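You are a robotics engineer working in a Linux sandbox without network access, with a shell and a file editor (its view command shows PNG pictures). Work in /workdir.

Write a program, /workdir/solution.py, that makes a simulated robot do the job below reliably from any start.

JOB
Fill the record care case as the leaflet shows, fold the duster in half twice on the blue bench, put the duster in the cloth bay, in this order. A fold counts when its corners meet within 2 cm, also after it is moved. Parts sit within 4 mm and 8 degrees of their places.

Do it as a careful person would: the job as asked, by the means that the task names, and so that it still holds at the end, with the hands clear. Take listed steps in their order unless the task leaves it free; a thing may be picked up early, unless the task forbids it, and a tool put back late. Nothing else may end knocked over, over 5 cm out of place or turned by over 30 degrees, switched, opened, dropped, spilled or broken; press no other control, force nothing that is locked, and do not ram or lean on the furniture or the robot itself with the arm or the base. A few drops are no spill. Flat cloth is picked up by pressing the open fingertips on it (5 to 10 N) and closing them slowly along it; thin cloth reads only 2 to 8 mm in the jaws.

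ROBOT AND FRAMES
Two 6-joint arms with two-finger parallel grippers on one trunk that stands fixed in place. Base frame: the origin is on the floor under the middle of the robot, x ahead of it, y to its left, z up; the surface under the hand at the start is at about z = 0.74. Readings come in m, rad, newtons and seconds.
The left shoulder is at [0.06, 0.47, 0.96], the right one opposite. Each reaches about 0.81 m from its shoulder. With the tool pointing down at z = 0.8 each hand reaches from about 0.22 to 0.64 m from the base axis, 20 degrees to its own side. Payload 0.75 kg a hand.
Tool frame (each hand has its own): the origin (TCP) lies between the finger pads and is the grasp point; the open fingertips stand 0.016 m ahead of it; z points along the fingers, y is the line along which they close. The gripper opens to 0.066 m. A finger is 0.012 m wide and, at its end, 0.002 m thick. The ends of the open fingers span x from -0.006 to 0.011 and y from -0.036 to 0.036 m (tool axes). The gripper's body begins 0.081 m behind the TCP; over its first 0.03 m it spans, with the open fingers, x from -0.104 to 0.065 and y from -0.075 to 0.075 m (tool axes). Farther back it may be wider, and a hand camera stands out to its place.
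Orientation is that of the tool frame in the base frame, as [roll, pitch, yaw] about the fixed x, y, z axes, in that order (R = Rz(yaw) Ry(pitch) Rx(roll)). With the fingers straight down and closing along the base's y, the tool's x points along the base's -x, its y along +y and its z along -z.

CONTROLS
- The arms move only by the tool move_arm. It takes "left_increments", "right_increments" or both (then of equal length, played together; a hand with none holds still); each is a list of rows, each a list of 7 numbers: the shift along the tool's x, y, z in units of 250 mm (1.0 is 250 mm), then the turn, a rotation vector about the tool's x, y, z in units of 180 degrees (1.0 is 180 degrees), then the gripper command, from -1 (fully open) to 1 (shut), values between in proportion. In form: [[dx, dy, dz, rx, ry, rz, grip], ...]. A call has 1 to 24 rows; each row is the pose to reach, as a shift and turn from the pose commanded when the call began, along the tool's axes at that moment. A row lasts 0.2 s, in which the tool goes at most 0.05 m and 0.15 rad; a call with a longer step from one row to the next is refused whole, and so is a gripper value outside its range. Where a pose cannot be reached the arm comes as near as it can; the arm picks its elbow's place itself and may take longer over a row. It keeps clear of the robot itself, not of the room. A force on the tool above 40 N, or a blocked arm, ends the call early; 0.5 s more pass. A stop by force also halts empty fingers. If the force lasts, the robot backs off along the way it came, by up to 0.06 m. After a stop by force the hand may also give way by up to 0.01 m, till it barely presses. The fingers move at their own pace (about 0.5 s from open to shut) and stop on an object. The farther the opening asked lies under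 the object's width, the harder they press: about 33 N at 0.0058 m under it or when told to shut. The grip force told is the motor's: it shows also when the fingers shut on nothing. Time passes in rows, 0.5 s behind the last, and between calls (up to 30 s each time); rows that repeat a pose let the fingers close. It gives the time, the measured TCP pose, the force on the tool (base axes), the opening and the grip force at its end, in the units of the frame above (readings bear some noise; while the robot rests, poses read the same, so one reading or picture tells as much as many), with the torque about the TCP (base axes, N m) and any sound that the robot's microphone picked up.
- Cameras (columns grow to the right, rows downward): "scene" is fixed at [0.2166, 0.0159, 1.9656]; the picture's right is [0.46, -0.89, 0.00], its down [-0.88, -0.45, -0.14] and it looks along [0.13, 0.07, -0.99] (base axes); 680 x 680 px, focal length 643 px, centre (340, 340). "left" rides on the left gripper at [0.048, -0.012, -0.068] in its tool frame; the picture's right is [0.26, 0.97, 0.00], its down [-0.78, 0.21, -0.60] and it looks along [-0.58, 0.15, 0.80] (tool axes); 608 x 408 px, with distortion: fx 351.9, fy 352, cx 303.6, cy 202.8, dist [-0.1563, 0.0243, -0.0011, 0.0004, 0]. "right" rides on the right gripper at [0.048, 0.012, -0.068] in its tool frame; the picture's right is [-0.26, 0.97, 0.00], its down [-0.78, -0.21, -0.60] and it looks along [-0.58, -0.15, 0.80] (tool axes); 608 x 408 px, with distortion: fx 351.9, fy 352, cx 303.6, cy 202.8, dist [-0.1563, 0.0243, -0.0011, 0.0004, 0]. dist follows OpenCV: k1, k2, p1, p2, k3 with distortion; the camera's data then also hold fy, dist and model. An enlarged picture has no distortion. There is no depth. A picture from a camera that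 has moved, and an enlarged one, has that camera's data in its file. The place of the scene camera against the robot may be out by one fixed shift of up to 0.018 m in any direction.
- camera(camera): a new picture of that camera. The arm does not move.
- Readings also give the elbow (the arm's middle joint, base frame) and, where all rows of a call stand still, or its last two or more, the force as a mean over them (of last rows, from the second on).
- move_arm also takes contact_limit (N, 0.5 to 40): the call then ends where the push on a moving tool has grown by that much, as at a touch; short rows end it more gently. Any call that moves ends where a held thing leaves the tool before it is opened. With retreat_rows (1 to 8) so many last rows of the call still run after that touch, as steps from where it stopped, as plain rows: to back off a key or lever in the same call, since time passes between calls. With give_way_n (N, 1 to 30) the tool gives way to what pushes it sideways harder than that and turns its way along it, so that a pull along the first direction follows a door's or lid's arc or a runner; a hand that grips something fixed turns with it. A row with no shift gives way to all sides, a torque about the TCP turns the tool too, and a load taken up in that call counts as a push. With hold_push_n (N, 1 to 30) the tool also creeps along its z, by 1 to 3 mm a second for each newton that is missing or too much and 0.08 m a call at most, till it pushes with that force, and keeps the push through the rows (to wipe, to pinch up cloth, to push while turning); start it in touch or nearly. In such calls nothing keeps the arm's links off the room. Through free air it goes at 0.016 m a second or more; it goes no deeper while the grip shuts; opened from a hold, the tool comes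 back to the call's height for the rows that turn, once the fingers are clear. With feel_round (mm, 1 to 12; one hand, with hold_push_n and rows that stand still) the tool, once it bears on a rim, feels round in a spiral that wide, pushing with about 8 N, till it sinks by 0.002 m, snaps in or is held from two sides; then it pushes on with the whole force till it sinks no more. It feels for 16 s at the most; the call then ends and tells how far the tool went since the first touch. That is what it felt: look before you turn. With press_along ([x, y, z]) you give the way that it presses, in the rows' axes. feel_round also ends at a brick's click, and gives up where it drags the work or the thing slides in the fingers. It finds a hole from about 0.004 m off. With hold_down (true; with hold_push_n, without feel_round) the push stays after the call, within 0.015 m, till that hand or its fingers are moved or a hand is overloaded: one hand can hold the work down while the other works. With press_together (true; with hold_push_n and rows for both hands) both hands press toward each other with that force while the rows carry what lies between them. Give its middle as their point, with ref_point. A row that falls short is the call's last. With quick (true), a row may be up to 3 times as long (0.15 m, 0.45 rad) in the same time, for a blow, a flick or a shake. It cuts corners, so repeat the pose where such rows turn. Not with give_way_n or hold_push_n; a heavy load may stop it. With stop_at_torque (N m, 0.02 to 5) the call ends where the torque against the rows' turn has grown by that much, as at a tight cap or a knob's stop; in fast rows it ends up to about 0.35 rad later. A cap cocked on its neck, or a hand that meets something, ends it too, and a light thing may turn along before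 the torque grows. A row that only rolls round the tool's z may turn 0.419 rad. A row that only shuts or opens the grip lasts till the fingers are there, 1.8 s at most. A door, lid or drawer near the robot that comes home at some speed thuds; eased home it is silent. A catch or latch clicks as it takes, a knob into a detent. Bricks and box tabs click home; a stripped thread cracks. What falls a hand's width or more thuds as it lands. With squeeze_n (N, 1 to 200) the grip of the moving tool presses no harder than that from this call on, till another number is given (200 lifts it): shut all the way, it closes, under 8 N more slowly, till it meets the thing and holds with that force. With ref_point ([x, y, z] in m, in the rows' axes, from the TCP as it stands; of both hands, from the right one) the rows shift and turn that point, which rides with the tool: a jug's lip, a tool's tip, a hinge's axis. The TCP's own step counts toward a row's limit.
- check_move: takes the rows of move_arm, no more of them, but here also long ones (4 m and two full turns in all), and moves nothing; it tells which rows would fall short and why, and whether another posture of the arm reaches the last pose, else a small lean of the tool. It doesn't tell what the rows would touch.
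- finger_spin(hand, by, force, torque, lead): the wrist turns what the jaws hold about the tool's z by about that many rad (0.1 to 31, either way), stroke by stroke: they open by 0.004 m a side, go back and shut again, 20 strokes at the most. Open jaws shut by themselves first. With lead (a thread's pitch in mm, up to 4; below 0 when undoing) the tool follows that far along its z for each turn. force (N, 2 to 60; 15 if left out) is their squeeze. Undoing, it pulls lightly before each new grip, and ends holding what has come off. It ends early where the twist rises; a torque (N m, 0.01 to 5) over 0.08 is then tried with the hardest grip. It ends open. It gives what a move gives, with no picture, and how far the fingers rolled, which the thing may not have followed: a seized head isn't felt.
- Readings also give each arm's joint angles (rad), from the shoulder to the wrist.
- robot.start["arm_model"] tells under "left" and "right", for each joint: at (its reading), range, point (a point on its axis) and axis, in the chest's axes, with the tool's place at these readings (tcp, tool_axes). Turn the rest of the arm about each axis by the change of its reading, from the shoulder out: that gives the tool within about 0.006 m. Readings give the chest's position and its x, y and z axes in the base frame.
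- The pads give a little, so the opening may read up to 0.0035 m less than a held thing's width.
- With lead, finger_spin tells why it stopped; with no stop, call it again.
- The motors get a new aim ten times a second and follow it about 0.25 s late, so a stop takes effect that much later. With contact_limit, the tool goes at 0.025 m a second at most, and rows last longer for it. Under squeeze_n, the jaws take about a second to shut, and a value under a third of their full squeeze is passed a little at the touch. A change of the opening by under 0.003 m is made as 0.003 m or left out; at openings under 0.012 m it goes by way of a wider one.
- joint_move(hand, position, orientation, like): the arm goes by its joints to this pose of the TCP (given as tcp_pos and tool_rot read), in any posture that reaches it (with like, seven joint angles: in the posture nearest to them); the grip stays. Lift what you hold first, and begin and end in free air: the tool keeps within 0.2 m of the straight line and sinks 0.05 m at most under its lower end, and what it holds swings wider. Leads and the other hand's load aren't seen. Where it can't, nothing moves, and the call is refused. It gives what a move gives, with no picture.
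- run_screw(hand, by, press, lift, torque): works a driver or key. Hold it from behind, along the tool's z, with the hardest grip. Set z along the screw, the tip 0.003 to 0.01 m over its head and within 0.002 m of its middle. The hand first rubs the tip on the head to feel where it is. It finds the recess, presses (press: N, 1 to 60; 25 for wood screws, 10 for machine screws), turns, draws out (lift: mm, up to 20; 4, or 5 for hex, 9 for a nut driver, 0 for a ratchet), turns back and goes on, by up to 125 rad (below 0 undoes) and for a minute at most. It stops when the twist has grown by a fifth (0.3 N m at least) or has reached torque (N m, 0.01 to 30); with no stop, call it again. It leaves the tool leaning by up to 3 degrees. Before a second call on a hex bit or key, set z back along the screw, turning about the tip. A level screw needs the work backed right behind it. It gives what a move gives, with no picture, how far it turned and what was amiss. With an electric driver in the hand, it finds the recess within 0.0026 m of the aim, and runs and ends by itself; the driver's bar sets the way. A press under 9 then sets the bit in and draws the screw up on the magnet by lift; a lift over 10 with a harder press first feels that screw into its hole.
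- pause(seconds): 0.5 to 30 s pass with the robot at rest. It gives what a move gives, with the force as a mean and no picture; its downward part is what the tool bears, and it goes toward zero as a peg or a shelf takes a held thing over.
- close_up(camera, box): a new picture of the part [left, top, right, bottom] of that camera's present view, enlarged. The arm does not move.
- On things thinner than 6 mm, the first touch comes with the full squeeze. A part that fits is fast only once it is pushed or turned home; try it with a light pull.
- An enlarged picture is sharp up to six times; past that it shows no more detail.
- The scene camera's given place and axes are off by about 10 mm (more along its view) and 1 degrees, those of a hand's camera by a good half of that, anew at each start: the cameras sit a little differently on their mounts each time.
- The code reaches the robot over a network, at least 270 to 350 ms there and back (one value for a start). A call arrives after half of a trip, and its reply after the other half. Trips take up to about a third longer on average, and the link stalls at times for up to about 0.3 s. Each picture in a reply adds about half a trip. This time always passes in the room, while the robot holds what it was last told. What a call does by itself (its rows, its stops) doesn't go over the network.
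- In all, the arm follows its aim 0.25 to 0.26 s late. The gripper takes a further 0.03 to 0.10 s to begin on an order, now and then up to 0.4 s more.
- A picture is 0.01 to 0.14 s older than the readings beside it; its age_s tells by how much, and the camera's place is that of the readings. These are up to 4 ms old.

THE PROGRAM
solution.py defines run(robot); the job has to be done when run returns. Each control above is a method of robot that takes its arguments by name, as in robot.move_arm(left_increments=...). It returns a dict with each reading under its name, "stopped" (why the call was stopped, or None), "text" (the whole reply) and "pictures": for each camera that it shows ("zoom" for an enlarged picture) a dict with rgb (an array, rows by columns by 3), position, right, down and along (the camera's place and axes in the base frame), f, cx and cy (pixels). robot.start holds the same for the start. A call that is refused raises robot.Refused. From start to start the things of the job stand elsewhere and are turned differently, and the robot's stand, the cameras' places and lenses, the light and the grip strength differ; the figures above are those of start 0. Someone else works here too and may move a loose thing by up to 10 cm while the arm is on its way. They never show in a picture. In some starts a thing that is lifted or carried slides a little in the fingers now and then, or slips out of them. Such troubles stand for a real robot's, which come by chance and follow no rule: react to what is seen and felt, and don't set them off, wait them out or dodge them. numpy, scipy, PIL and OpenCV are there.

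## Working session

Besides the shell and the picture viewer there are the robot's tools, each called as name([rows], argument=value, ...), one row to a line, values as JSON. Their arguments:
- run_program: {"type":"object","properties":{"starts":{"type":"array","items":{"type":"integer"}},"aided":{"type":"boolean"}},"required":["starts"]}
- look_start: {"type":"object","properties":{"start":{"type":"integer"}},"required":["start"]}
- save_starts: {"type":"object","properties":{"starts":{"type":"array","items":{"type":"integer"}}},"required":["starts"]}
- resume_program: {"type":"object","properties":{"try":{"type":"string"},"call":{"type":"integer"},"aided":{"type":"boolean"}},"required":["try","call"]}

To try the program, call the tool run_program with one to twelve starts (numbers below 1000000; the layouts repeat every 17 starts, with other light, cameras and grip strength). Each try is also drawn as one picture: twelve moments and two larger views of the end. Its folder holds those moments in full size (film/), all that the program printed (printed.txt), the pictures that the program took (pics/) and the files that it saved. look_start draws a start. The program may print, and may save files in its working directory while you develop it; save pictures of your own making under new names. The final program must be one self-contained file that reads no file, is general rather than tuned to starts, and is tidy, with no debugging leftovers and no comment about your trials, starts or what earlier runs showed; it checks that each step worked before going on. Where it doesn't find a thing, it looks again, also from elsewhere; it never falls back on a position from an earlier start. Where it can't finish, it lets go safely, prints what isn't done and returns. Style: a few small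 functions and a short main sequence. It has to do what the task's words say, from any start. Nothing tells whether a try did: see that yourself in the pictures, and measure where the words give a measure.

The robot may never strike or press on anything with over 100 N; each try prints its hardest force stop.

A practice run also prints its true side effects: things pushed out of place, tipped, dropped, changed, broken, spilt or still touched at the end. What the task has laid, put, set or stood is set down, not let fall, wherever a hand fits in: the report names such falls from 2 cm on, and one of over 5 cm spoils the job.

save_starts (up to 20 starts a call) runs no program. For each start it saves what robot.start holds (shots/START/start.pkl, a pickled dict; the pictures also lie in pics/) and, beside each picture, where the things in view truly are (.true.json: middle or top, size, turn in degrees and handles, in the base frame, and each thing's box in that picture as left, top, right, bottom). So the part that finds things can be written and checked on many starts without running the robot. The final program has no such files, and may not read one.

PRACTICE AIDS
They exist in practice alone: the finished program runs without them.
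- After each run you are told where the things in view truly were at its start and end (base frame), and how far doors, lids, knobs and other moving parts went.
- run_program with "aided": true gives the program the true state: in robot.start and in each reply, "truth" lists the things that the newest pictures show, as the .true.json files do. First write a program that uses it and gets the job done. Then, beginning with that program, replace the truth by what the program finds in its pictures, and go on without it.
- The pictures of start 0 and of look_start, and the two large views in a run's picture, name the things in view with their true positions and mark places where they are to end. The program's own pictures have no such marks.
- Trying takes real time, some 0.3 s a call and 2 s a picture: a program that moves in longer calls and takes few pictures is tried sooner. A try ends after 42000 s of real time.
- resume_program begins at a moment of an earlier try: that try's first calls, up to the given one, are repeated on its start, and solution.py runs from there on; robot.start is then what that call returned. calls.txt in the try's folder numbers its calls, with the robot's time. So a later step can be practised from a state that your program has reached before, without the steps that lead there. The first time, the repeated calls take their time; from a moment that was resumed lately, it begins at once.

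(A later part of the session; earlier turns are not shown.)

```bash
cd /workdir && cat src/00* src/10_geometry.py src/20_vision.py src/25_parts.py 2>/dev/null
```

```text
"""Fill the record care case, fold the duster twice and lay it in the cloth bay.

All poses are 4x4 matrices in one room frame: that of the scene camera, levelled on the case.
The case also serves as the target on which both arms are calibrated.
"""
from collections import namedtuple
from copy import copy
from functools import cache
from itertools import product

import cv2
import numpy as np
from scipy.optimize import least_squares
from scipy.spatial import ConvexHull
from scipy.spatial.transform import Rotation

BENCH = 0.74


class Unfinished(Exception):
    """A step of the job could not be done."""


# ---------------------------------------------------------------- geometry

def pose(shift=(0, 0, 0), turn=(0, 0, 0)):
    T = np.eye(4)
    T[:3, :3] = cv2.Rodrigues(np.array(turn, float))[0]
    T[:3, 3] = shift
    return T


def flat(x, y, z, yaw=0.0):
    return pose((x, y, z), (0, 0, yaw))


def inv(T):
    U = np.eye(4)
    U[:3, :3] = T[:3, :3].T
    U[:3, 3] = -U[:3, :3] @ T[:3, 3]
    return U


def apply(T, points):
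    return np.asarray(points) @ T[:3, :3].T + T[:3, 3]


def twist(T):
    """Shift and rotation vector of a pose."""
    return np.r_[T[:3, 3], Rotation.from_matrix(T[:3, :3]).as_rotvec()]


def heading(T):
    return np.arctan2(T[1, 0], T[0, 0])


def raised(T, height):
    return pose((0, 0, height)) @ T


def blend(A, B, share):
    step = share * twist(inv(A) @ B)
    return A @ pose(step[:3], step[3:])


def tool(point, yaw, tilt=0.0):
    """Tool pose with the fingers down, leaning by tilt toward the heading yaw; they close across it."""
    return pose(point, (0, 0, yaw)) @ pose(turn=(0, np.pi - tilt, 0))


def unit(v):
    return v / (np.linalg.norm(v, axis=-1, keepdims=True) + 1e-12)


def lift(points, z):
    return np.c_[points, np.broadcast_to(z, len(points))]


def grid(*axes):
    return np.stack(np.meshgrid(*axes, indexing="ij"), -1).reshape(-1, len(axes))


def outside(core, radius, points):
    """Signed distance in the plane from a rectangle of half size core, grown by radius."""
    d = np.abs(points[..., :2]) - core
    return np.linalg.norm(np.maximum(d, 0), axis=-1) + np.minimum(d.max(-1), 0) - radius


def outline(core, radius, spacing):
    """Points round that grown rectangle, and their outward normals."""
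    points, normals = [], []
    if radius > 0:
        count = 4 * int(np.ceil(radius * np.pi / 2 / spacing))
        angle = (np.arange(count) + 0.5) * 2 * np.pi / count
        normals.append(np.c_[np.cos(angle), np.sin(angle)])
        points.append(np.sign(normals[0]) * core + radius * normals[0])
    for axis, sign in product((0, 1), (-1, 1)):
        count = int(2 * core[1 - axis] / spacing)
        along = ((np.arange(count) + 0.5) / max(count, 1) * 2 - 1) * core[1 - axis]
        normals.append(np.tile(sign * np.eye(2)[axis], (count, 1)))
        points.append(normals[-1] * (core[axis] + radius) + np.outer(along, np.eye(2)[1 - axis]))
    return np.vstack(points), np.vstack(normals)


# ---------------------------------------------------------------- pictures

class View:
    """A picture with its lens and its camera's pose: as told, and as corrected (T)."""

    def __init__(self, picture):
        self.rgb = picture["rgb"]
        self.smooth = cv2.GaussianBlur(self.rgb.astype(np.float32), (0, 0), 0.8)
        self.focal = np.array([picture["f"], picture.get("fy", picture["f"])])
        self.centre = np.array([picture["cx"], picture["cy"]]) - 0.5
        self.dist = np.array(picture.get("dist", np.zeros(5)), float)
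        axes = np.column_stack([picture[k] for k in ("right", "down", "along")])
        self.told = self.T = pose(picture["position"], Rotation.from_matrix(axes).as_rotvec())
        self.hidden = np.zeros(self.rgb.shape[:2], np.uint8)

    def project(self, points):
        d = (points - self.T[:3, 3]) @ self.T[:3, :3]
        depth = np.maximum(d[..., 2], 1e-3)
        x, y = d[..., 0] / depth, d[..., 1] / depth
        k1, k2, p1, p2, k3 = self.dist
        r2 = np.minimum(x * x + y * y, 2.0)
        gain = 1 + r2 * (k1 + r2 * (k2 + r2 * k3))
        bent = [x * gain + 2 * p1 * x * y + p2 * (r2 + 2 * x * x), y * gain + 2 * p2 * x * y + p1 * (r2 + 2 * y * y)]
        return np.stack(bent, -1) * self.focal + self.centre

    def shows(self, pixels, margin=3):
        height, width = self.hidden.shape
        u, v = np.moveaxis(np.clip(pixels, 0, (width - 1, height - 1)).astype(int), -1, 0)
        return (u >= margin) & (u < width - margin) & (v >= margin) & (v < height - margin) & (self.hidden[v, u] == 0)

    def colours(self, pixels):
        """Colours at a table of pixels (rows x columns x 2)."""
        return cv2.remap(self.smooth, pixels.astype(np.float32), None, cv2.INTER_LINEAR, borderMode=cv2.BORDER_REPLICATE)

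    def tints(self, pixels):
        """Those colours as PAINTS has them; the bench is the bluest large thing in view."""
        sample = self.smooth[::8, ::8].reshape(-1, 3) + 8
        blue = sample[:, 2] / sample[:, 0]
        bench = np.median(sample[blue >= np.quantile(blue, 0.7)], axis=0)
        return np.log((self.colours(pixels) + 8) / bench) @ np.array([[3, 0, 1], [-3, -3, 1], [0, 3, 1]]) / 3

    def top_view(self, xs, ys, z):
        """The picture as a map of the plane at height z, and where it is known."""
        pixels = self.project(lift(grid(xs, ys), z)).reshape(len(xs), len(ys), 2)
        return self.colours(pixels), self.shows(pixels)


def edge_pixels(view, edges, T):
    """Those edge points of a model at T that the view can see, with their pixels and normals there."""
    points, tangents = edges(apply(inv(T), view.T[:3, 3]))
    pixels = view.project(apply(T, points))
    along = unit(view.project(apply(T, points + 1e-4 * tangents)) - pixels)
    seen = view.shows(pixels)
    return points[seen], pixels[seen], along[seen] @ [[0, -1], [1, 0]]


def find_edges(view, pixels, normals, span, signed):
    """Offset and strength of the sharpest step in colour (signed: rise in red) along each normal."""
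    steps = np.arange(-span - 1, span + 1.01, 0.5)
    line = pixels[:, None] + steps[:, None] * normals[:, None]
    side = (normals @ [[0, 1], [-1, 0]])[:, None]
    profile = sum(view.colours(line + k * side) for k in (-1, 0, 1)) / 3
    rise = profile[:, 2:] - profile[:, :-2]
    rise = rise[..., 0] if signed else np.linalg.norm(rise, axis=-1) / 1.5
    peak = (rise[:, 1:-1] >= rise[:, :-2]) & (rise[:, 1:-1] >= rise[:, 2:])
    merit = peak * np.sqrt(np.maximum(rise[:, 1:-1], 0)) * np.exp(-0.7 * (steps[2:-2] / span) ** 2)
    best = merit.argmax(1)
    a, b, c = (rise[np.arange(len(best)), best + k] for k in range(3))
    offset = steps[best + 2] + 0.25 * np.clip((a - c) / np.minimum(a - 2 * b + c, -1e-6), -1, 1)
    return offset, np.where(merit.max(1) > 0, b, 0)


def align(view, edges, T, sigma, spans, signed=False):
    """Move a model from T, about as far as sigma allows, till its edges lie on those of the picture.

    Gives the pose, the share of its edges that were found there, and the pose's information matrix.
    """
    start, prior, share, information = T, np.diag(1 / np.square(sigma)), 0.0, np.zeros((6, 6))
    for span in spans:
        points, pixels, normals = edge_pixels(view, edges, T)
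        if len(points) < 25:
            return T, 0.0, information
        offset, strength = find_edges(view, pixels, normals, span, signed)
        moved = [view.project(apply(T @ pose(d[:3], d[3:]), points)) for d in 1e-6 * np.eye(6)]
        J = ((np.array(moved) - pixels) * normals).sum(-1).T / 1e-6
        drift, step = twist(inv(start) @ T), np.zeros(6)
        for scale in span / np.array([1.5, 2.5, 4, 4]):
            weight = np.clip((strength - 1.5) / 6, 0, 1) / (1 + ((offset - J @ step) / scale) ** 2) / scale ** 2
            information = J.T @ (weight[:, None] * J) / 4
            step = np.linalg.solve(information + prior, J.T @ (weight * offset) / 4 - prior @ drift)
        T = T @ pose(step[:3], step[3:])
        share = np.mean((np.abs(offset - J @ step) < span / 2) & (strength > 3))
    return T, share, information


# ---------------------------------------------------------------- the case

FLOOR, FOAM, RIM = 0.006, 0.018, 0.030
CASE = np.array([0.1025, 0.185])
TRAY = (0.0, -0.098), (0.0965, 0.081), 0.0
BAY = (0.0, 0.084), (0.0965, 0.095), 0.0
POCKETS = {  # middle, half size and radius, in the order of the leaflet
    "bubble level": ((0.0, -0.158), (0, 0), 0.015),
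    "single adapter": ((0.0, -0.109), (0, 0), 0.020),
    "record weight": ((0.0, -0.049), (0, 0), 0.026),
    "spare stylus pod": ((-0.066, -0.154), (0.016, 0.016), 0.0),
    "record brush": ((-0.066, -0.070), (0.017, 0.047), 0.0),
    "stylus fluid bottle": ((0.066, -0.102), (0, 0), 0.013),
    "stylus brush": ((0.066, -0.154), (0, 0), 0.010),
    "wash bottle": ((0.066, -0.046), (0, 0), 0.018),
}


def within(shape, points):
    middle, core, radius = shape
    return -outside(core, radius, points[..., :2] - middle)


def case_edges(eye):
    """The edges of the case that can be seen from eye, each directed with its lighter side to the left."""
    found = []

    def depth(shape, points, z):
        return within(shape, eye + (points - eye) * (z - eye[2]) / (points[:, 2:] - eye[2]))

    def add(points, lighter, seen):
        found.append((points[seen], lift(lighter[seen] @ [[0, -1], [1, 0]], 0)))

    for pocket in POCKETS.values():
        points, out = outline(pocket[1], pocket[2], 0.003)
        top, bottom = lift(points + pocket[0], FOAM), lift(points + pocket[0], FLOOR)
        add(top, -out, (depth(pocket, top, FLOOR) > 0.001) & (depth(TRAY, top, RIM) > 0.001))
        add(top, out, (depth(pocket, top, FLOOR) < -0.003) & (depth(TRAY, top, RIM) > 0.001))
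        add(bottom, -out, (depth(pocket, bottom, FOAM) > 0.001) & (depth(TRAY, bottom, RIM) > 0.001))
    points, out = outline(CASE, 0, 0.006)
    add(lift(points, RIM), -out, ((eye[:2] - points) * out).sum(1) < -0.005)
    points, out = outline(TRAY[1], 0, 0.006)
    facing = ((eye[:2] - points - TRAY[0]) * out).sum(1)
    add(lift(points + TRAY[0], RIM), out, facing > 0.005)
    add(lift(points + TRAY[0], FOAM), out, facing < -0.005)
    return tuple(np.vstack(part) for part in zip(*found))


def match_case(view, around, span, yaws):
    """Where a map of the case's light wood best matches the view, within span of a point."""
    cell, half = 0.004, 0.22
    ticks = np.arange(-span - half, span + half, cell)
    colours, known = view.top_view(around[0] + ticks, around[1] + ticks, BENCH + FOAM)
    wood = np.clip((colours[..., 0] - 0.75 * colours[..., 2]) / np.median(view.smooth[..., 1]), 0.25, 0.6)
    wood = np.where(known, wood - 0.4, 0).astype(np.float32)
    inner, best = np.arange(-half, half, cell), (-np.inf,)
    for yaw in yaws:
        points = apply(flat(0, 0, 0, -yaw), lift(grid(inner, inner), 0))
        light = (within(TRAY, points) < 0) | np.any([within(p, points) > 0.001 for p in POCKETS.values()], axis=0)
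        edge = outside(CASE, 0, points)
        model = np.where(edge < 0, np.where(within(BAY, points) > 0.01, 0.3, 2.0 * light - 1), -1.0 * (edge < 0.012))
        scores = cv2.matchTemplate(wood, model.reshape(len(inner), -1).astype(np.float32), cv2.TM_CCORR)
        _, score, _, (column, row) = cv2.minMaxLoc(scores)
        if score > best[0]:
            best = score, flat(around[0] + ticks[row] + half, around[1] + ticks[column] + half, BENCH, yaw)
    return best[1]


def fit_case(view, guess, sigma=(0.02, 0.02, 0.02, 0.05, 0.05, 0.1), spans=(12, 9, 6, 4, 2.5, 1.5, 1.5)):
    return align(view, case_edges, guess, sigma, spans, signed=True)



# ---------------------------------------------------------------- the parts

PAINTS = {  # against the bench, in logarithms: red over green, blue over green, brightness
    "green": (-0.44, -0.75, -0.5), "lime": (0.06, -1.09, 0.3), "steel": (0.01, 0.0, -0.35), "bevel": (0.15, -0.15, 0.2),
    "satin": (0.15, -0.15, 0.46), "black": (0.16, -0.15, -0.75), "gold": (0.41, -1.2, -0.3), "bronze": (0.24, -0.8, -0.7),
    "white": (0.16, -0.19, 0.25), "red": (1.17, -0.22, -0.24), "velvet": (0.5, -0.13, -0.67), "wood": (0.47, -0.37, -0.42),
    "amber": (0.55, -0.45, -0.69), "yellow": (0.31, -0.89, -0.3), "orange": (0.76, -0.74, -0.43), "blue": (-0.31, 0.22, -0.17),
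    "paper": (0.2, -0.27, 0.6),
}


class Part:
    """A rectangle of half size core, grown by a radius that changes with height.

    The profile runs from the foot to the top as (radius, height, paint up to there), in mm like core.
    The fingers hold it between the two heights of band.
    """

    def __init__(self, name, core, band, profile):
        self.name, self.core, self.band = name, np.array(core) / 1000, np.array(band) / 1000
        steps = np.array([(0, 0)] + [p[:2] for p in profile]) / 1000
        self.radii, self.heights = steps[:, 0], steps[:, 1] + 1e-7 * np.arange(len(steps))
        self.height, self.round = self.heights[-1], not self.core.any()
        self.long = core[0] > core[1]
        self.middle = np.array([0, 0, self.height / 2])
        self.symmetry = 24 if self.round else 4 if core[0] == core[1] else 2
        self.width = 2 * (self.core[1] + self.radius(self.band[1] - 0.003))
        self.size = np.hypot(*self.core) + self.radii.max()
        rings, paints = [steps[0]], []
        for start, end, (_, _, paint) in zip(steps, steps[1:], profile):
            count = int(np.linalg.norm(end - start) / 0.003) + 1
            rings += list(np.linspace(start, end, count + 1)[1:])
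            paints += [paint] * count
        turns = (np.arange(48 if self.round else 16) + 0.5) * np.pi / (24 if self.round else 8)
        slants = np.c_[np.cos(turns), np.sin(turns)]
        sides, across = outline(self.core, 0, 0.003)
        points, normals = np.vstack([sides, np.sign(slants) * self.core]), np.vstack([across, slants])
        order = np.argsort(np.arctan2(*(points + 0.001 * normals).T[::-1]))
        points, normals = points[order], normals[order]
        self.mesh = np.array([lift(points + r * (normals if r >= 0 else points / self.core[1]), z) for r, z in rings])
        self.paints = np.array(paints)

    def radius(self, z):
        return np.interp(z, self.heights, self.radii)

    def distance(self, points):
        """About how far points lie outside of it."""
        z = points[..., 2]
        radius = self.radius(np.clip(z, 0.001, self.height - 0.001))
        return np.maximum(outside(self.core, radius, points), np.maximum(-z, z - self.height))

    def unhidden(self, points, eye):
        rays = points[:, None] + unit(eye - points)[:, None] * np.geomspace(0.0012, 0.08, 14)[:, None]
        inside = (outside(self.core, self.radius(rays[..., 2]), rays) < -0.0003) & (rays[..., 2] < self.height - 0.0003)
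        return ~(inside & (rays[..., 2] > 0)).any(1)

    def faces(self, eye):
        """For each face of the mesh, the area that it shows to the eye; below zero where it faces away."""
        beside = np.roll(self.mesh, -1, 1)
        normals = np.cross(beside[1:] - self.mesh[:-1], self.mesh[1:] - beside[:-1]) / 2
        return (unit(eye - self.mesh[:-1]) * normals).sum(-1)

    def edges(self, eye):
        """Its outline and the borders between its paints, as far as the eye sees them."""
        mesh, front = self.mesh, self.faces(eye) > 0
        level = (front[1:] != front[:-1]) | (front[1:] & (self.paints[1:] != self.paints[:-1])[:, None])
        upright = front != np.roll(front, 1, 1)
        start = np.vstack([mesh[1:-1][level], mesh[:-1][upright]])
        end = np.vstack([np.roll(mesh, -1, 1)[1:-1][level], mesh[1:][upright]])
        seen = self.unhidden((start + end) / 2, eye) & (np.linalg.norm(end - start, axis=1) > 0.0005)
        return (start + end)[seen] / 2, unit(end - start)[seen]

    def spots(self, eye, count):
        """Points spread evenly over what the eye sees of it, and their paints."""
        middles = ((self.mesh[:-1] + np.roll(self.mesh, -1, 1)[1:]) / 2).reshape(-1, 3)
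        area = np.cumsum(np.maximum(self.faces(eye).ravel(), 0) * self.unhidden(middles, eye))
        chosen = np.searchsorted(area, (np.arange(count) + 0.5) / count * area[-1])
        return middles[chosen], self.paints[chosen // self.mesh.shape[1]]

    def halo(self, eye):
        """Points that the eye sees just beside it."""
        turns, points = np.linspace(0, 2 * np.pi, 16, endpoint=False), self.mesh.reshape(-1, 3)
        aside = np.c_[np.cos(turns), np.sin(turns)] @ np.linalg.svd([eye - self.middle])[2][1:]
        return points[(points @ aside.T).argmax(0)] + 0.004 * aside

    def stances(self, upright):
        """The ways it can rest on a level surface, with its middle over the origin."""
        tips = [(0, 0, 0)] if upright else [(np.pi / 2, 0, 0), (np.pi, 0, 0)] + [(0, np.pi / 2, 0)] * self.long
        for tip in tips:
            T = pose(turn=tip) @ pose(-self.middle)
            T = raised(T, -apply(T, self.mesh)[..., 2].min())
            span = 2 * np.pi if abs(T[2, 2]) < 0.5 else 2 * np.pi / self.symmetry
            yield from (flat(0, 0, 0, yaw) @ T for yaw in np.arange(0, span, np.pi / 12))


PARTS = [  # in the order of the leaflet
    Part("bubble level", (0, 0), (13, 25), [
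        (14, 0, "green"), (14, 25, "green"), (13, 26, "green"), (11, 26.1, "green"), (0, 26.2, "lime")]),
    Part("single adapter", (0, 0), (10.5, 20), [
        (19, 0, "steel"), (19, 20.3, "steel"), (11, 27.6, "bevel"), (3.6, 27.6, "satin"), (0, 27.6, "black")]),
    Part("record weight", (0, 0), (29, 44), [
        (24.9, 0, "bronze"), (24.9, 20.4, "bronze"), (23.6, 21.6, "gold"), (11, 24.2, "gold"), (11, 35.3, "gold"),
        (13.2, 35.3, "gold"), (14, 36.1, "gold"), (14, 42.8, "gold"), (12.8, 44, "gold"), (0, 44, "gold")]),
    Part("spare stylus pod", (13.5, 13.5), (13, 30), [
        (0.7, 0, "white"), (1.5, 0.8, "white"), (1.5, 19.8, "white"), (1.2, 20.6, "red"), (1.2, 30.9, "red"),
        (0.3, 31.8, "red"), (-13, 31.8, "red")]),
    Part("record brush", (42, 12), (13, 26), [
        (3.4, 0, "velvet"), (4.2, 0.8, "velvet"), (4.2, 5.5, "velvet"), (3, 7.5, "velvet"), (4, 10.3, "wood"),
        (4, 25.6, "wood"), (2.9, 28.5, "wood"), (0, 29.6, "wood"), (-11.5, 29.6, "wood")]),
    Part("stylus fluid bottle", (0, 0), (18, 36), [
        (12, 0, "amber"), (12, 15.4, "amber"), (12, 34, "yellow"), (12, 36.1, "amber"), (7.9, 44.8, "amber"),
        (7.9, 61.1, "black"), (7.1, 61.9, "black"), (0, 61.9, "black")]),
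    Part("stylus brush", (0, 0), (13, 30), [
        (9, 0, "orange"), (9, 29.6, "orange"), (6, 35.6, "orange"), (5, 35.6, "orange"), (5, 41.7, "black"),
        (4.3, 42.4, "black"), (0, 42.4, "black")]),
    Part("wash bottle", (0, 0), (42, 65), [
        (17, 0, "blue"), (17, 18.7, "blue"), (17, 55.7, "white"), (17, 65.3, "blue"), (9.5, 74.5, "blue"),
        (8.5, 79.4, "blue"), (9.6, 79.4, "white"), (9.6, 94.8, "white"), (8.6, 95.8, "white"), (0, 95.8, "white")]),
]


def resemblance(view, part, T, shifts=np.zeros((1, 3))):
    """How well the view shows the part's paints, and others beside them, for each shift of T."""
    eye = apply(inv(T), view.T[:3, 3])
    spots, paints = part.spots(eye, 80)
    pixels = view.project(apply(T, np.vstack([spots, part.halo(eye)])) + shifts[:, None])
    tints, seen = view.tints(pixels), view.shows(pixels)
    own = likeness(tints[:, :80], np.array([PAINTS[paint] for paint in paints])) * seen[:, :80]
    beside = np.max([likeness(tints[:, 80:], PAINTS[paint]) for paint in set(paints) - {"steel", "black"}], axis=0)
    return own.sum(1) / np.maximum(seen[:, :80].sum(1), 40) - 0.5 * beside.mean(1)


def likeness(tints, paint):
    return 1 / (1 + (((tints - paint) / (0.13, 0.22, 0.45)) ** 2).sum(-1) ** 2)


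def support(case, point):
    """Height of what a part would stand on at this point."""
    local = apply(inv(case), point)
    if outside(CASE, 0, local) > 0:
        return BENCH
    return BENCH + (FLOOR if max(within(shape, local) for shape in (BAY, *POCKETS.values())) > 0 else FOAM)


def search_part(view, part, case, free, upright):
    """Poses at which the view resembles the part, on the free bench or in the case, the best first."""
    cell, found = 0.004, []
    xs, ys = case[0, 3] + np.arange(-0.25, 0.5, cell), case[1, 3] + np.arange(-0.5, 0.6, cell)
    points = lift(grid(xs, ys), BENCH + part.height / 2)
    pixels = view.project(points).reshape(len(xs), len(ys), 2)
    tints = view.tints(pixels)
    paint = np.max([likeness(tints, PAINTS[paint]) for paint in set(part.paints) - {"steel", "black", "white"}], axis=0)
    paint, blur = paint * view.shows(pixels), part.width / cell / 3
    peaks = (cv2.GaussianBlur(paint, (0, 0), blur) - cv2.GaussianBlur(paint, (0, 0), 3 * blur)).ravel() * free(points)
    shifts = lift(grid(*[np.arange(-1, 1.01, 0.125) * (0.012 + part.height / 4)] * 2), 0)
    for _ in range(8 if upright else 4):
        point = points[peaks.argmax()]
        peaks[np.linalg.norm(points - point, axis=1) < 0.03] = -1
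        for stance in part.stances(upright):
            T = flat(point[0], point[1], support(case, point)) @ stance
            scores = resemblance(view, part, T, shifts) * free(point + shifts)
            found.append((scores.max(), pose(shifts[scores.argmax()]) @ T))
    return [T for score, T in sorted(found, key=lambda pair: -pair[0])[:6] if score > 0.25]


def fit_part(view, part, T, shift, tilt=1e-5, rise=1e-5):
    """Refine a part's pose, known to within shift, tilt and rise; also gives how sure that match is."""
    span = shift * view.focal[0] / np.linalg.norm(apply(T, part.middle) - view.T[:3, 3])
    spread = np.array([shift, shift, rise, tilt, tilt, 0.2])
    level = pose(apply(T, part.middle))
    posed = inv(level) @ T

    def edges(eye):
        points, tangents = part.edges(apply(inv(posed), eye))
        return apply(posed, points), tangents @ posed[:3, :3].T

    if part.round and abs(T[2, 2]) > 0.7:
        spread[5] = 1e-5
    level, share, _ = align(view, edges, level, spread, np.geomspace(np.clip(1.5 * span, 4, 40), 2, 7))
    return level @ posed, share + resemblance(view, part, level @ posed)[0]
```

```bash
cd /workdir && cat src/30_arm.py src/35_scene.py
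```

```text
# ---------------------------------------------------------------- the arms

UPPER, FORE, HAND, CRANK = np.hypot(0.05955, 0.3), 0.3, 0.1997, np.arctan2(0.05955, 0.3)
OPEN = 0.066
SAFE = BENCH + 0.16
MOUNTS = {"left": pose((0.0476, -0.0125, -0.0677), (-0.5435, -0.4178, 1.2642)),
          "right": pose((0.0475, 0.0125, -0.0668), (-0.4484, -0.5820, 1.7592))}
ERROR_SIGMA = np.repeat([0.015, 0.05, 0.02, 0.02, 0.004, 0.007], 3)


def forward(q):
    """Tool pose from the shoulder for six joint angles."""
    upper = pose(turn=(0, 0, q[0])) @ pose(turn=(0, q[1] + CRANK, 0)) @ pose((0, 0, UPPER), (0, q[2] - CRANK, 0))
    return upper @ pose((0, 0, FORE), (0, 0, q[3])) @ pose(turn=(0, q[4], 0)) @ pose((0, 0, HAND), (0, 0, q[5]))


def backward(T):
    """Joint angles for a tool pose from the shoulder; the elbow stays a little bent where it is out of reach."""
    wrist = T[:3, 3] - HAND * T[:3, 2]
    bend = np.arccos(np.clip((wrist @ wrist - UPPER ** 2 - FORE ** 2) / (2 * UPPER * FORE), -1, 0.96))
    waist = np.arctan2(wrist[1], wrist[0])
    lean = np.arctan2(np.hypot(*wrist[:2]), wrist[2]) - np.arctan2(FORE * np.sin(bend), UPPER + FORE * np.cos(bend))
    M = (pose(turn=(0, 0, waist)) @ pose(turn=(0, lean + bend, 0))).T @ T
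    return np.array([waist, lean - CRANK, bend + CRANK, np.arctan2(M[1, 2], M[0, 2]),
                     np.arccos(np.clip(M[2, 2], -1, 1)), np.arctan2(M[2, 1], -M[2, 0])])


def friction_lead(q, direction):
    """How far the joints' aim has to lie from q to hold them there (direction 0) or to move them on (+-1)."""
    reach = np.hypot(*forward(q)[:2, 3])
    sag = np.array([0, 2 + 47 * reach, 5, 0, 0, 0])
    band = np.array([3, 11 + 21 * reach, 7.5, 1.5, 4.5, 2.5])
    return (band * direction - sag) / 1000


def sweep(start, end):
    """A path on which all joints turn evenly."""
    count = int(np.abs((end - start) / (0.07, 0.1, 0.13, 0.12, 0.12, 0.12)).max()) + 1
    return [start + (end - start) * (k + 1) / count for k in range(count)]


def finger_corners(opening, side):
    """Corners of the wedge that holds one finger, in the tool frame."""
    tip = grid((-0.006, 0.011), (0, 0.003), (0.016,))
    root = grid((-0.031, 0.035), (0, 0.032), (-0.052,))
    return (np.vstack([tip, root]) + (0, opening / 2, 0)) * (1, side, 1)


class Arm:
    """One arm, moved and read in the room frame."""

    def __init__(self, robot, side):
        self.robot, self.side = robot, side
        self.shoulder = pose(np.add(robot.start["arm_model"][side]["point"][1], robot.start["chest position"]))
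        self.errors = np.zeros(18)  # joint offsets, then shift and turn of the arm's foot and of its camera
        self.trim = np.zeros((2, 6))  # what the joints need on top of their lead, going down and going up
        self.grip = OPEN
        self.read(robot.start)
        self.aim = self.told

    def read(self, reply):
        turn = Rotation.from_euler("xyz", reply[self.side + "_tool_rot"]).as_rotvec()
        self.told = pose(reply[self.side + "_tcp_pos"], turn)
        self.opening = reply[self.side + "_opening"]
        self.force = np.array(reply[self.side + "_force"])

    @property
    def q(self):
        return backward(inv(self.shoulder) @ self.told)

    @property
    def T(self):
        return self.place(self.q)

    def place(self, q):
        return self.shoulder @ pose(self.errors[6:9], self.errors[9:12]) @ forward(q + self.errors[:6])

    def joints(self, T):
        return backward(inv(self.shoulder @ pose(self.errors[6:9], self.errors[9:12])) @ T) - self.errors[:6]

    def reaches(self, T):
        q = self.joints(T)
        return abs(q[0]) < 1.5 and -0.6 < q[1] < 1.19 and 0.55 < q[2] < 2.65 and abs(q[3]) < 1.7 and 0.3 < q[4] < 2.1 and abs(q[5]) < 2.9

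    def eye(self, told):
        """True pose of the hand camera from the pose told with a picture."""
        mount = MOUNTS[self.side]
        q = backward(inv(self.shoulder) @ told @ inv(mount))
        return self.place(q) @ pose(self.errors[12:15], self.errors[15:]) @ mount

    def look(self):
        view = View(self.robot.camera(camera=self.side)["pictures"][self.side])
        self.told = view.told @ inv(MOUNTS[self.side])
        view.T = self.eye(view.told)
        for side in (-1, 1):
            corners = finger_corners(self.opening, side)
            share = np.linspace(0, 1, 8)[:, None, None, None]
            points = (corners[:4, None] * (1 - share) + corners[None, 4:] * share).reshape(-1, 3)
            pixels = view.project(apply(self.T, points)).astype(np.int32)
            cv2.fillConvexPoly(view.hidden, cv2.convexHull(pixels), 1)
        return view

    def jump(self, T):
        """Go through free air by the robot's own planning, which also sets the aim anew."""
        self.aim = self.shoulder @ forward(self.joints(T))
        angles = Rotation.from_matrix(self.aim[:3, :3]).as_euler("xyz")
        self.read(self.robot.joint_move(hand=self.side, position=self.aim[:3, 3].tolist(), orientation=angles.tolist()))

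    def row(self, aim):
        return [*(twist(inv(self.aim) @ aim) / np.repeat([0.25, np.pi], 3)).tolist(), float(1 - 2 * self.grip / OPEN)]

    def lead(self, q, direction):
        return q + friction_lead(q, direction) + (self.trim[0] * (1 - direction) + self.trim[1] * (1 + direction)) / 2

    def leads(self, path, rest):
        """Joint aims that lead each joint along a path against its friction; at rest the lead is taken off."""
        steps = np.diff([self.q] + path, axis=0)
        steps += 0.3 * (path[-1] - self.q) * (len(path) < 9)
        aims = [self.lead(q, np.clip(step / 0.0008, -1, 1)) for q, step in zip(path, steps)]
        return aims + [aims[-1]] * 2 + [self.lead(path[-1], 0)] if rest else aims

    def follow(self, path, rest=True):
        return play({self: self.leads(path, rest)})

    def line(self, start, goal, step):
        gap = twist(inv(start) @ goal)
        count = int(max(np.linalg.norm(gap[:3]) / step, np.linalg.norm(gap[3:]) / 0.11)) + 1
        return [self.joints(blend(start, goal, (k + 1) / count)) for k in range(count)]

    def move(self, *goals, step=0.03, rest=True):
        """Go straight from pose to pose."""
        return self.follow([q for leg in zip((self.T, *goals), goals) for q in self.line(*leg, step)], rest)

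    def settle(self, goal, tolerance=0.0004, tries=5):
        """Go to a pose in free air, learning the joints' friction, till the tool is there."""
        wanted = self.joints(goal)
        for _ in range(tries):
            direction = np.sign(wanted - self.q) * (np.abs(wanted - self.q) > 0.0008)
            if not self.move(goal, step=0.01):
                return
            self.trim += np.array([direction < 0, direction > 0]) * np.clip(0.8 * (wanted - self.q), -0.006, 0.006)
            if np.linalg.norm((self.T[:3, 3] - goal[:3, 3]) * (1, 1, 0.5)) < tolerance:
                return

    def swing(self, goal):
        """Go to a pose high above the bench by turning all joints evenly."""
        return self.follow(sweep(self.q, self.joints(goal)))

    def stay(self, grips, **options):
        """Keep the aim while the jaws go through these openings."""
        self.grip = grips[-1]
        rows = [[0.0] * 6 + [float(1 - 2 * grip / OPEN)] for grip in grips]
        self.read(self.robot.move_arm(**{self.side + "_increments": rows}, **options))

    def parking(self):
        out = np.sign(self.shoulder[1, 3])
        return tool(self.shoulder[:3, 3] + (0.2, 0.24 * out, 0.04), 0.6 * out)


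def play(aims, **options):
    """Play each arm's list of joint aims as rows, all in step; tells whether all rows were run."""
    rows = {arm: [arm.aim] for arm in aims}
    for angles in zip(*aims.values()):
        legs = {arm: (rows[arm][-1], arm.shoulder @ forward(q)) for arm, q in zip(aims, angles)}
        steps = np.array([twist(inv(start) @ end) for start, end in legs.values()]).reshape(-1, 2, 3)
        count = int((np.linalg.norm(steps, axis=-1) / (0.047, 0.14)).max()) + 1
        for arm, leg in legs.items():
            rows[arm] += [blend(*leg, (k + 1) / count) for k in range(count)]
    for first in range(1, len(rows[arm]), 24):
        batch = {arm: poses[first:first + 24] for arm, poses in rows.items()}
        reply = arm.robot.move_arm(**{arm.side + "_increments": [arm.row(T) for T in batch[arm]] for arm in batch}, **options)
        short = bool(reply["stopped"]) or "out of reach" in reply["text"]
        for arm in batch:
            arm.read(reply)
            arm.aim = arm.told if short else batch[arm][-1]
        if short:
            return False
    return True


def viewpoints(arm, case, count):
    """Poses from which the hand camera sees the case, as unlike in their joint angles as can be."""
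    mount, options = MOUNTS[arm.side][:3, 3], []
    middle, sight = apply(case, (0, -0.07, FOAM)), unit(np.array([-0.42, mount[1], 0.9]))
    for yaw, tilt, roll in product(np.radians(np.arange(-120, 121, 10)), np.arange(-0.45, 0.7, 0.18), (-0.35, 0, 0.35)):
        turned = tool((0, 0, 0), yaw, tilt) @ pose(turn=roll * sight)
        for distance in np.arange(0.22, 0.8, 0.06):
            T = pose(middle - apply(turned, mount + distance * sight)) @ turned
            if 0.25 < T[0, 3] < middle[0] + 0.1 and SAFE < T[2, 3] < SAFE + 0.2 and arm.reaches(T):
                options.append((distance + 0.1 * abs(tilt + 0.2), T))
    if len(options) < count:
        raise Unfinished("the %s hand has no view of the case" % arm.side)
    options.sort(key=lambda option: option[0])
    poses = [T for cost, T in options if cost < options[0][0] + 0.18]
    angles, chosen = np.array([arm.joints(T) for T in poses]) * (2, 3, 2, 1.5, 1.5, 0.6), [0]
    while len(chosen) < count:
        chosen.append(np.linalg.norm(angles[:, None] - angles[chosen], axis=-1).min(1).argmax())
    order = [chosen.pop(0)]
    while chosen:
        order.append(chosen.pop(np.linalg.norm(angles[chosen] - angles[order[-1]], axis=1).argmin()))
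    return [poses[k] for k in order]


def solve_errors(arm, case, sightings):
    """Set the arm's errors to those that best explain how its camera saw the case."""
    def misfit(errors):
        arm.errors = errors
        gaps = [root @ twist(inv(arm.eye(told) @ seen) @ case) for told, seen, root in sightings]
        return np.r_[np.ravel(gaps), errors / ERROR_SIGMA]

    arm.errors = least_squares(misfit, arm.errors, loss="soft_l1", f_scale=3, x_scale=ERROR_SIGMA, max_nfev=12).x


def sight_case(view, guess):
    """The case as the camera sees it, with the weight of that sighting; None if it is not found."""
    seen, share, information = fit_case(view, guess)
    if share < 0.7:
        return None
    spread = np.linalg.inv(information + np.eye(6)) + np.diag(np.repeat([1.5e-4, 4e-4], 3) ** 2)
    return view.told, inv(view.T) @ seen, np.linalg.cholesky(np.linalg.inv(spread)).T


def calibrate(arm, case, count=8):
    """Find the arm's errors from pictures of the case."""
    views, sightings = [], []
    for T in viewpoints(arm, case, count):
        arm.swing(T)
        views.append(arm.look())
        guess = case if len(sightings) > 2 else match_case(views[-1], case[:2, 3], 0.09, heading(case) + np.arange(-0.2, 0.21, 0.05))
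        sightings += filter(None, [sight_case(views[-1], guess)])
        if sightings:
            solve_errors(arm, case, sightings)
    for view in views:
        view.T = arm.eye(view.told)
    sightings = list(filter(None, [sight_case(view, case) for view in views]))
    if len(sightings) < 5:
        raise Unfinished("the %s hand's camera did not find the case" % arm.side)
    solve_errors(arm, case, sightings)



# ---------------------------------------------------------------- what stands where

SURE = 1.1  # least share of edges plus resemblance for a part to count as seen
UPRIGHT = np.cos(np.radians(8))


def hide(view, points):
    """Mark what lies behind these points' outline as not seen."""
    pixels = np.clip(view.project(points.reshape(-1, 3)), -3000, 3000).astype(np.int32)
    hull = cv2.convexHull(pixels)
    cv2.fillConvexPoly(view.hidden, hull, 1)
    cv2.polylines(view.hidden, [hull], True, 1, 5)


def without(view, places):
    """A copy of the view in which these parts are blanked out."""
    other = copy(view)
    other.hidden = view.hidden.copy()
    for part, T in places.items():
        hide(other, apply(T, part.mesh))
    return other


class Scene:
    """The case, the parts and the leaflet, as the fixed camera shows them once it is levelled on the case."""

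    def __init__(self, robot):
        self.robot, self.places = robot, {}
        self.whole = View(robot.camera(camera="scene")["pictures"]["scene"])
        guess = match_case(self.whole, (0.45, -0.1), 0.45, np.radians(np.arange(-180, 180, 4)))
        view = self.zoom(guess[:3, 3], 0.23)
        seen, share, _ = fit_case(view, guess, sigma=(0.02, 0.02, 0.02, 0.02, 0.02, 0.1))
        if share < 0.6:
            raise Unfinished("the case was not found")
        self.case = flat(seen[0, 3], seen[1, 3], BENCH, heading(seen))
        self.whole.T = self.case @ inv(seen) @ view.T

    def zoom(self, point, half):
        """An enlarged picture of what lies within half of a point."""
        size = np.array(self.whole.rgb.shape[1::-1])
        reach = min(half * self.whole.focal[0] / np.linalg.norm(point - self.whole.T[:3, 3]), size.min() / 2 - 2)
        middle = np.clip(self.whole.project(np.asarray(point)), reach, size - reach)
        box = np.r_[middle - reach, middle + reach].round().astype(int).tolist()
        view = View(self.robot.close_up(camera="scene", box=box)["pictures"]["zoom"])
        view.T = self.whole.T
        return view

    def pocket(self, part):
        return self.case @ flat(*POCKETS[part.name][0], FLOOR, np.pi / 2)

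    def seated(self, part):
        if part not in self.places:
            return False
        off = inv(self.pocket(part)) @ self.places[part]
        return np.linalg.norm(off[:3, 3]) < 0.0035 and off[2, 2] > UPRIGHT and (part.round or np.cos(part.symmetry * heading(off)) > 0.85)

    def find_case(self, view):
        """Follow the case if it has been moved, with the parts in it."""
        planar, before = (0.01, 0.01, 1e-5, 1e-5, 1e-5, 0.05), self.case
        case, share, _ = fit_case(without(view, self.places), before, planar, (6, 4, 2.5, 1.5))
        if share < 0.6:
            guess = match_case(view, before[:2, 3], 0.16, heading(before) + np.radians(np.arange(-60, 61, 3)))
            case, share, _ = fit_case(view, guess, planar)
        if share < 0.4:
            raise Unfinished("the case was not found")
        self.case = case
        for part, T in self.places.items():
            if support(before, T[:3, 3]) > BENCH:
                self.places[part] = case @ inv(before) @ T

    def find_leaflet(self, view):
        """The outline of the leaflet on the bench: the largest patch of paper beyond the case."""
        cell, self.leaflet = 0.004, None
        xs, ys = np.arange(0.3, 1.0, cell), self.case[1, 3] + np.arange(-0.6, 0.6, cell)
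        points = lift(grid(xs, ys), BENCH)
        pixels = view.project(points).reshape(len(xs), len(ys), 2)
        tints = view.tints(pixels)
        paper = (tints[..., 2] > 0.25) & (np.abs(tints[..., :2] - (0.2, -0.25)) < (0.1, 0.15)).all(-1) & view.shows(pixels)
        paper &= (outside(CASE, 0.04, apply(inv(self.case), points)) > 0).reshape(paper.shape)
        paper = cv2.morphologyEx(paper.astype(np.uint8), cv2.MORPH_CLOSE, np.ones((3, 3)))
        cv2.drawContours(paper, cv2.findContours(paper, cv2.RETR_EXTERNAL, cv2.CHAIN_APPROX_NONE)[0], -1, 1, -1)
        paper = cv2.morphologyEx(paper, cv2.MORPH_OPEN, cv2.getStructuringElement(cv2.MORPH_ELLIPSE, (13, 13)))
        patches = cv2.findContours(paper, cv2.RETR_EXTERNAL, cv2.CHAIN_APPROX_NONE)[0]
        if patches:
            self.leaflet = ConvexHull(max(patches, key=cv2.contourArea)[:, 0, ::-1] * cell + (xs[0], ys[0])).equations

    def find_bare(self, view):
        """Spots with nothing but blue bench round them."""
        cell = 0.004
        xs, ys = np.arange(0.2, 0.75, cell), self.case[1, 3] + np.arange(-0.5, 0.5, cell)
        points = lift(grid(xs, ys), BENCH).reshape(len(xs), len(ys), 3)
        pixels = view.project(points)
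        blue = (np.abs(view.tints(pixels)) < (0.08, 0.08, 0.4)).all(-1) & view.shows(pixels)
        blue = cv2.erode(blue.astype(np.uint8), np.ones((21, 21)), borderValue=0)
        self.bare = points[::6, ::6][blue[::6, ::6] > 0]

    def off_leaflet(self, points):
        return np.ones(len(points)) if self.leaflet is None else (lift(points[:, :2], 1) @ self.leaflet.T).max(1)

    def find_part(self, view, part):
        """Its pose, looked for where it was, then upright elsewhere, then toppled; None if it is not seen."""
        others = {other: T for other, T in self.places.items() if other is not part}

        def free(points):
            gaps = [np.linalg.norm(points[:, :2] - apply(T, other.middle)[:2], axis=1) - 0.015 for other, T in others.items()]
            return np.min(gaps + [self.off_leaflet(points)], axis=0) > 0

        for upright in (None, True, False):
            guesses = search_part(view, part, self.case, free, upright) if upright is not None else [self.places.get(part)]
            fits = [fit_part(view, part, T, 0.006) for T in guesses if T is not None]
            T, match = max(fits, key=lambda fit: fit[1], default=(None, 0))
            if match > SURE:
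                return T

    def find_parts(self, view, parts):
        """Note where these parts are; gives those that the view does not show."""
        missing = []
        for part in parts:
            T = self.find_part(view, part)
            if T is None:
                missing.append(part)
            else:
                self.places[part] = T
        return missing

    def clearance(self, points, ignore=()):
        """The least distance from these points to the case's walls, the leaflet and the parts."""
        local = apply(inv(self.case), points)
        walls = np.max([outside(CASE, 0, local), within(TRAY, local), within(BAY, local), local[:, 2] - RIM], axis=0)
        gaps = [walls.min(), (self.off_leaflet(points) + 0.3 * local[:, 2]).min() - 0.008]
        return min(gaps + [part.distance(apply(inv(T), points)).min() for part, T in self.places.items() if part not in ignore])
```

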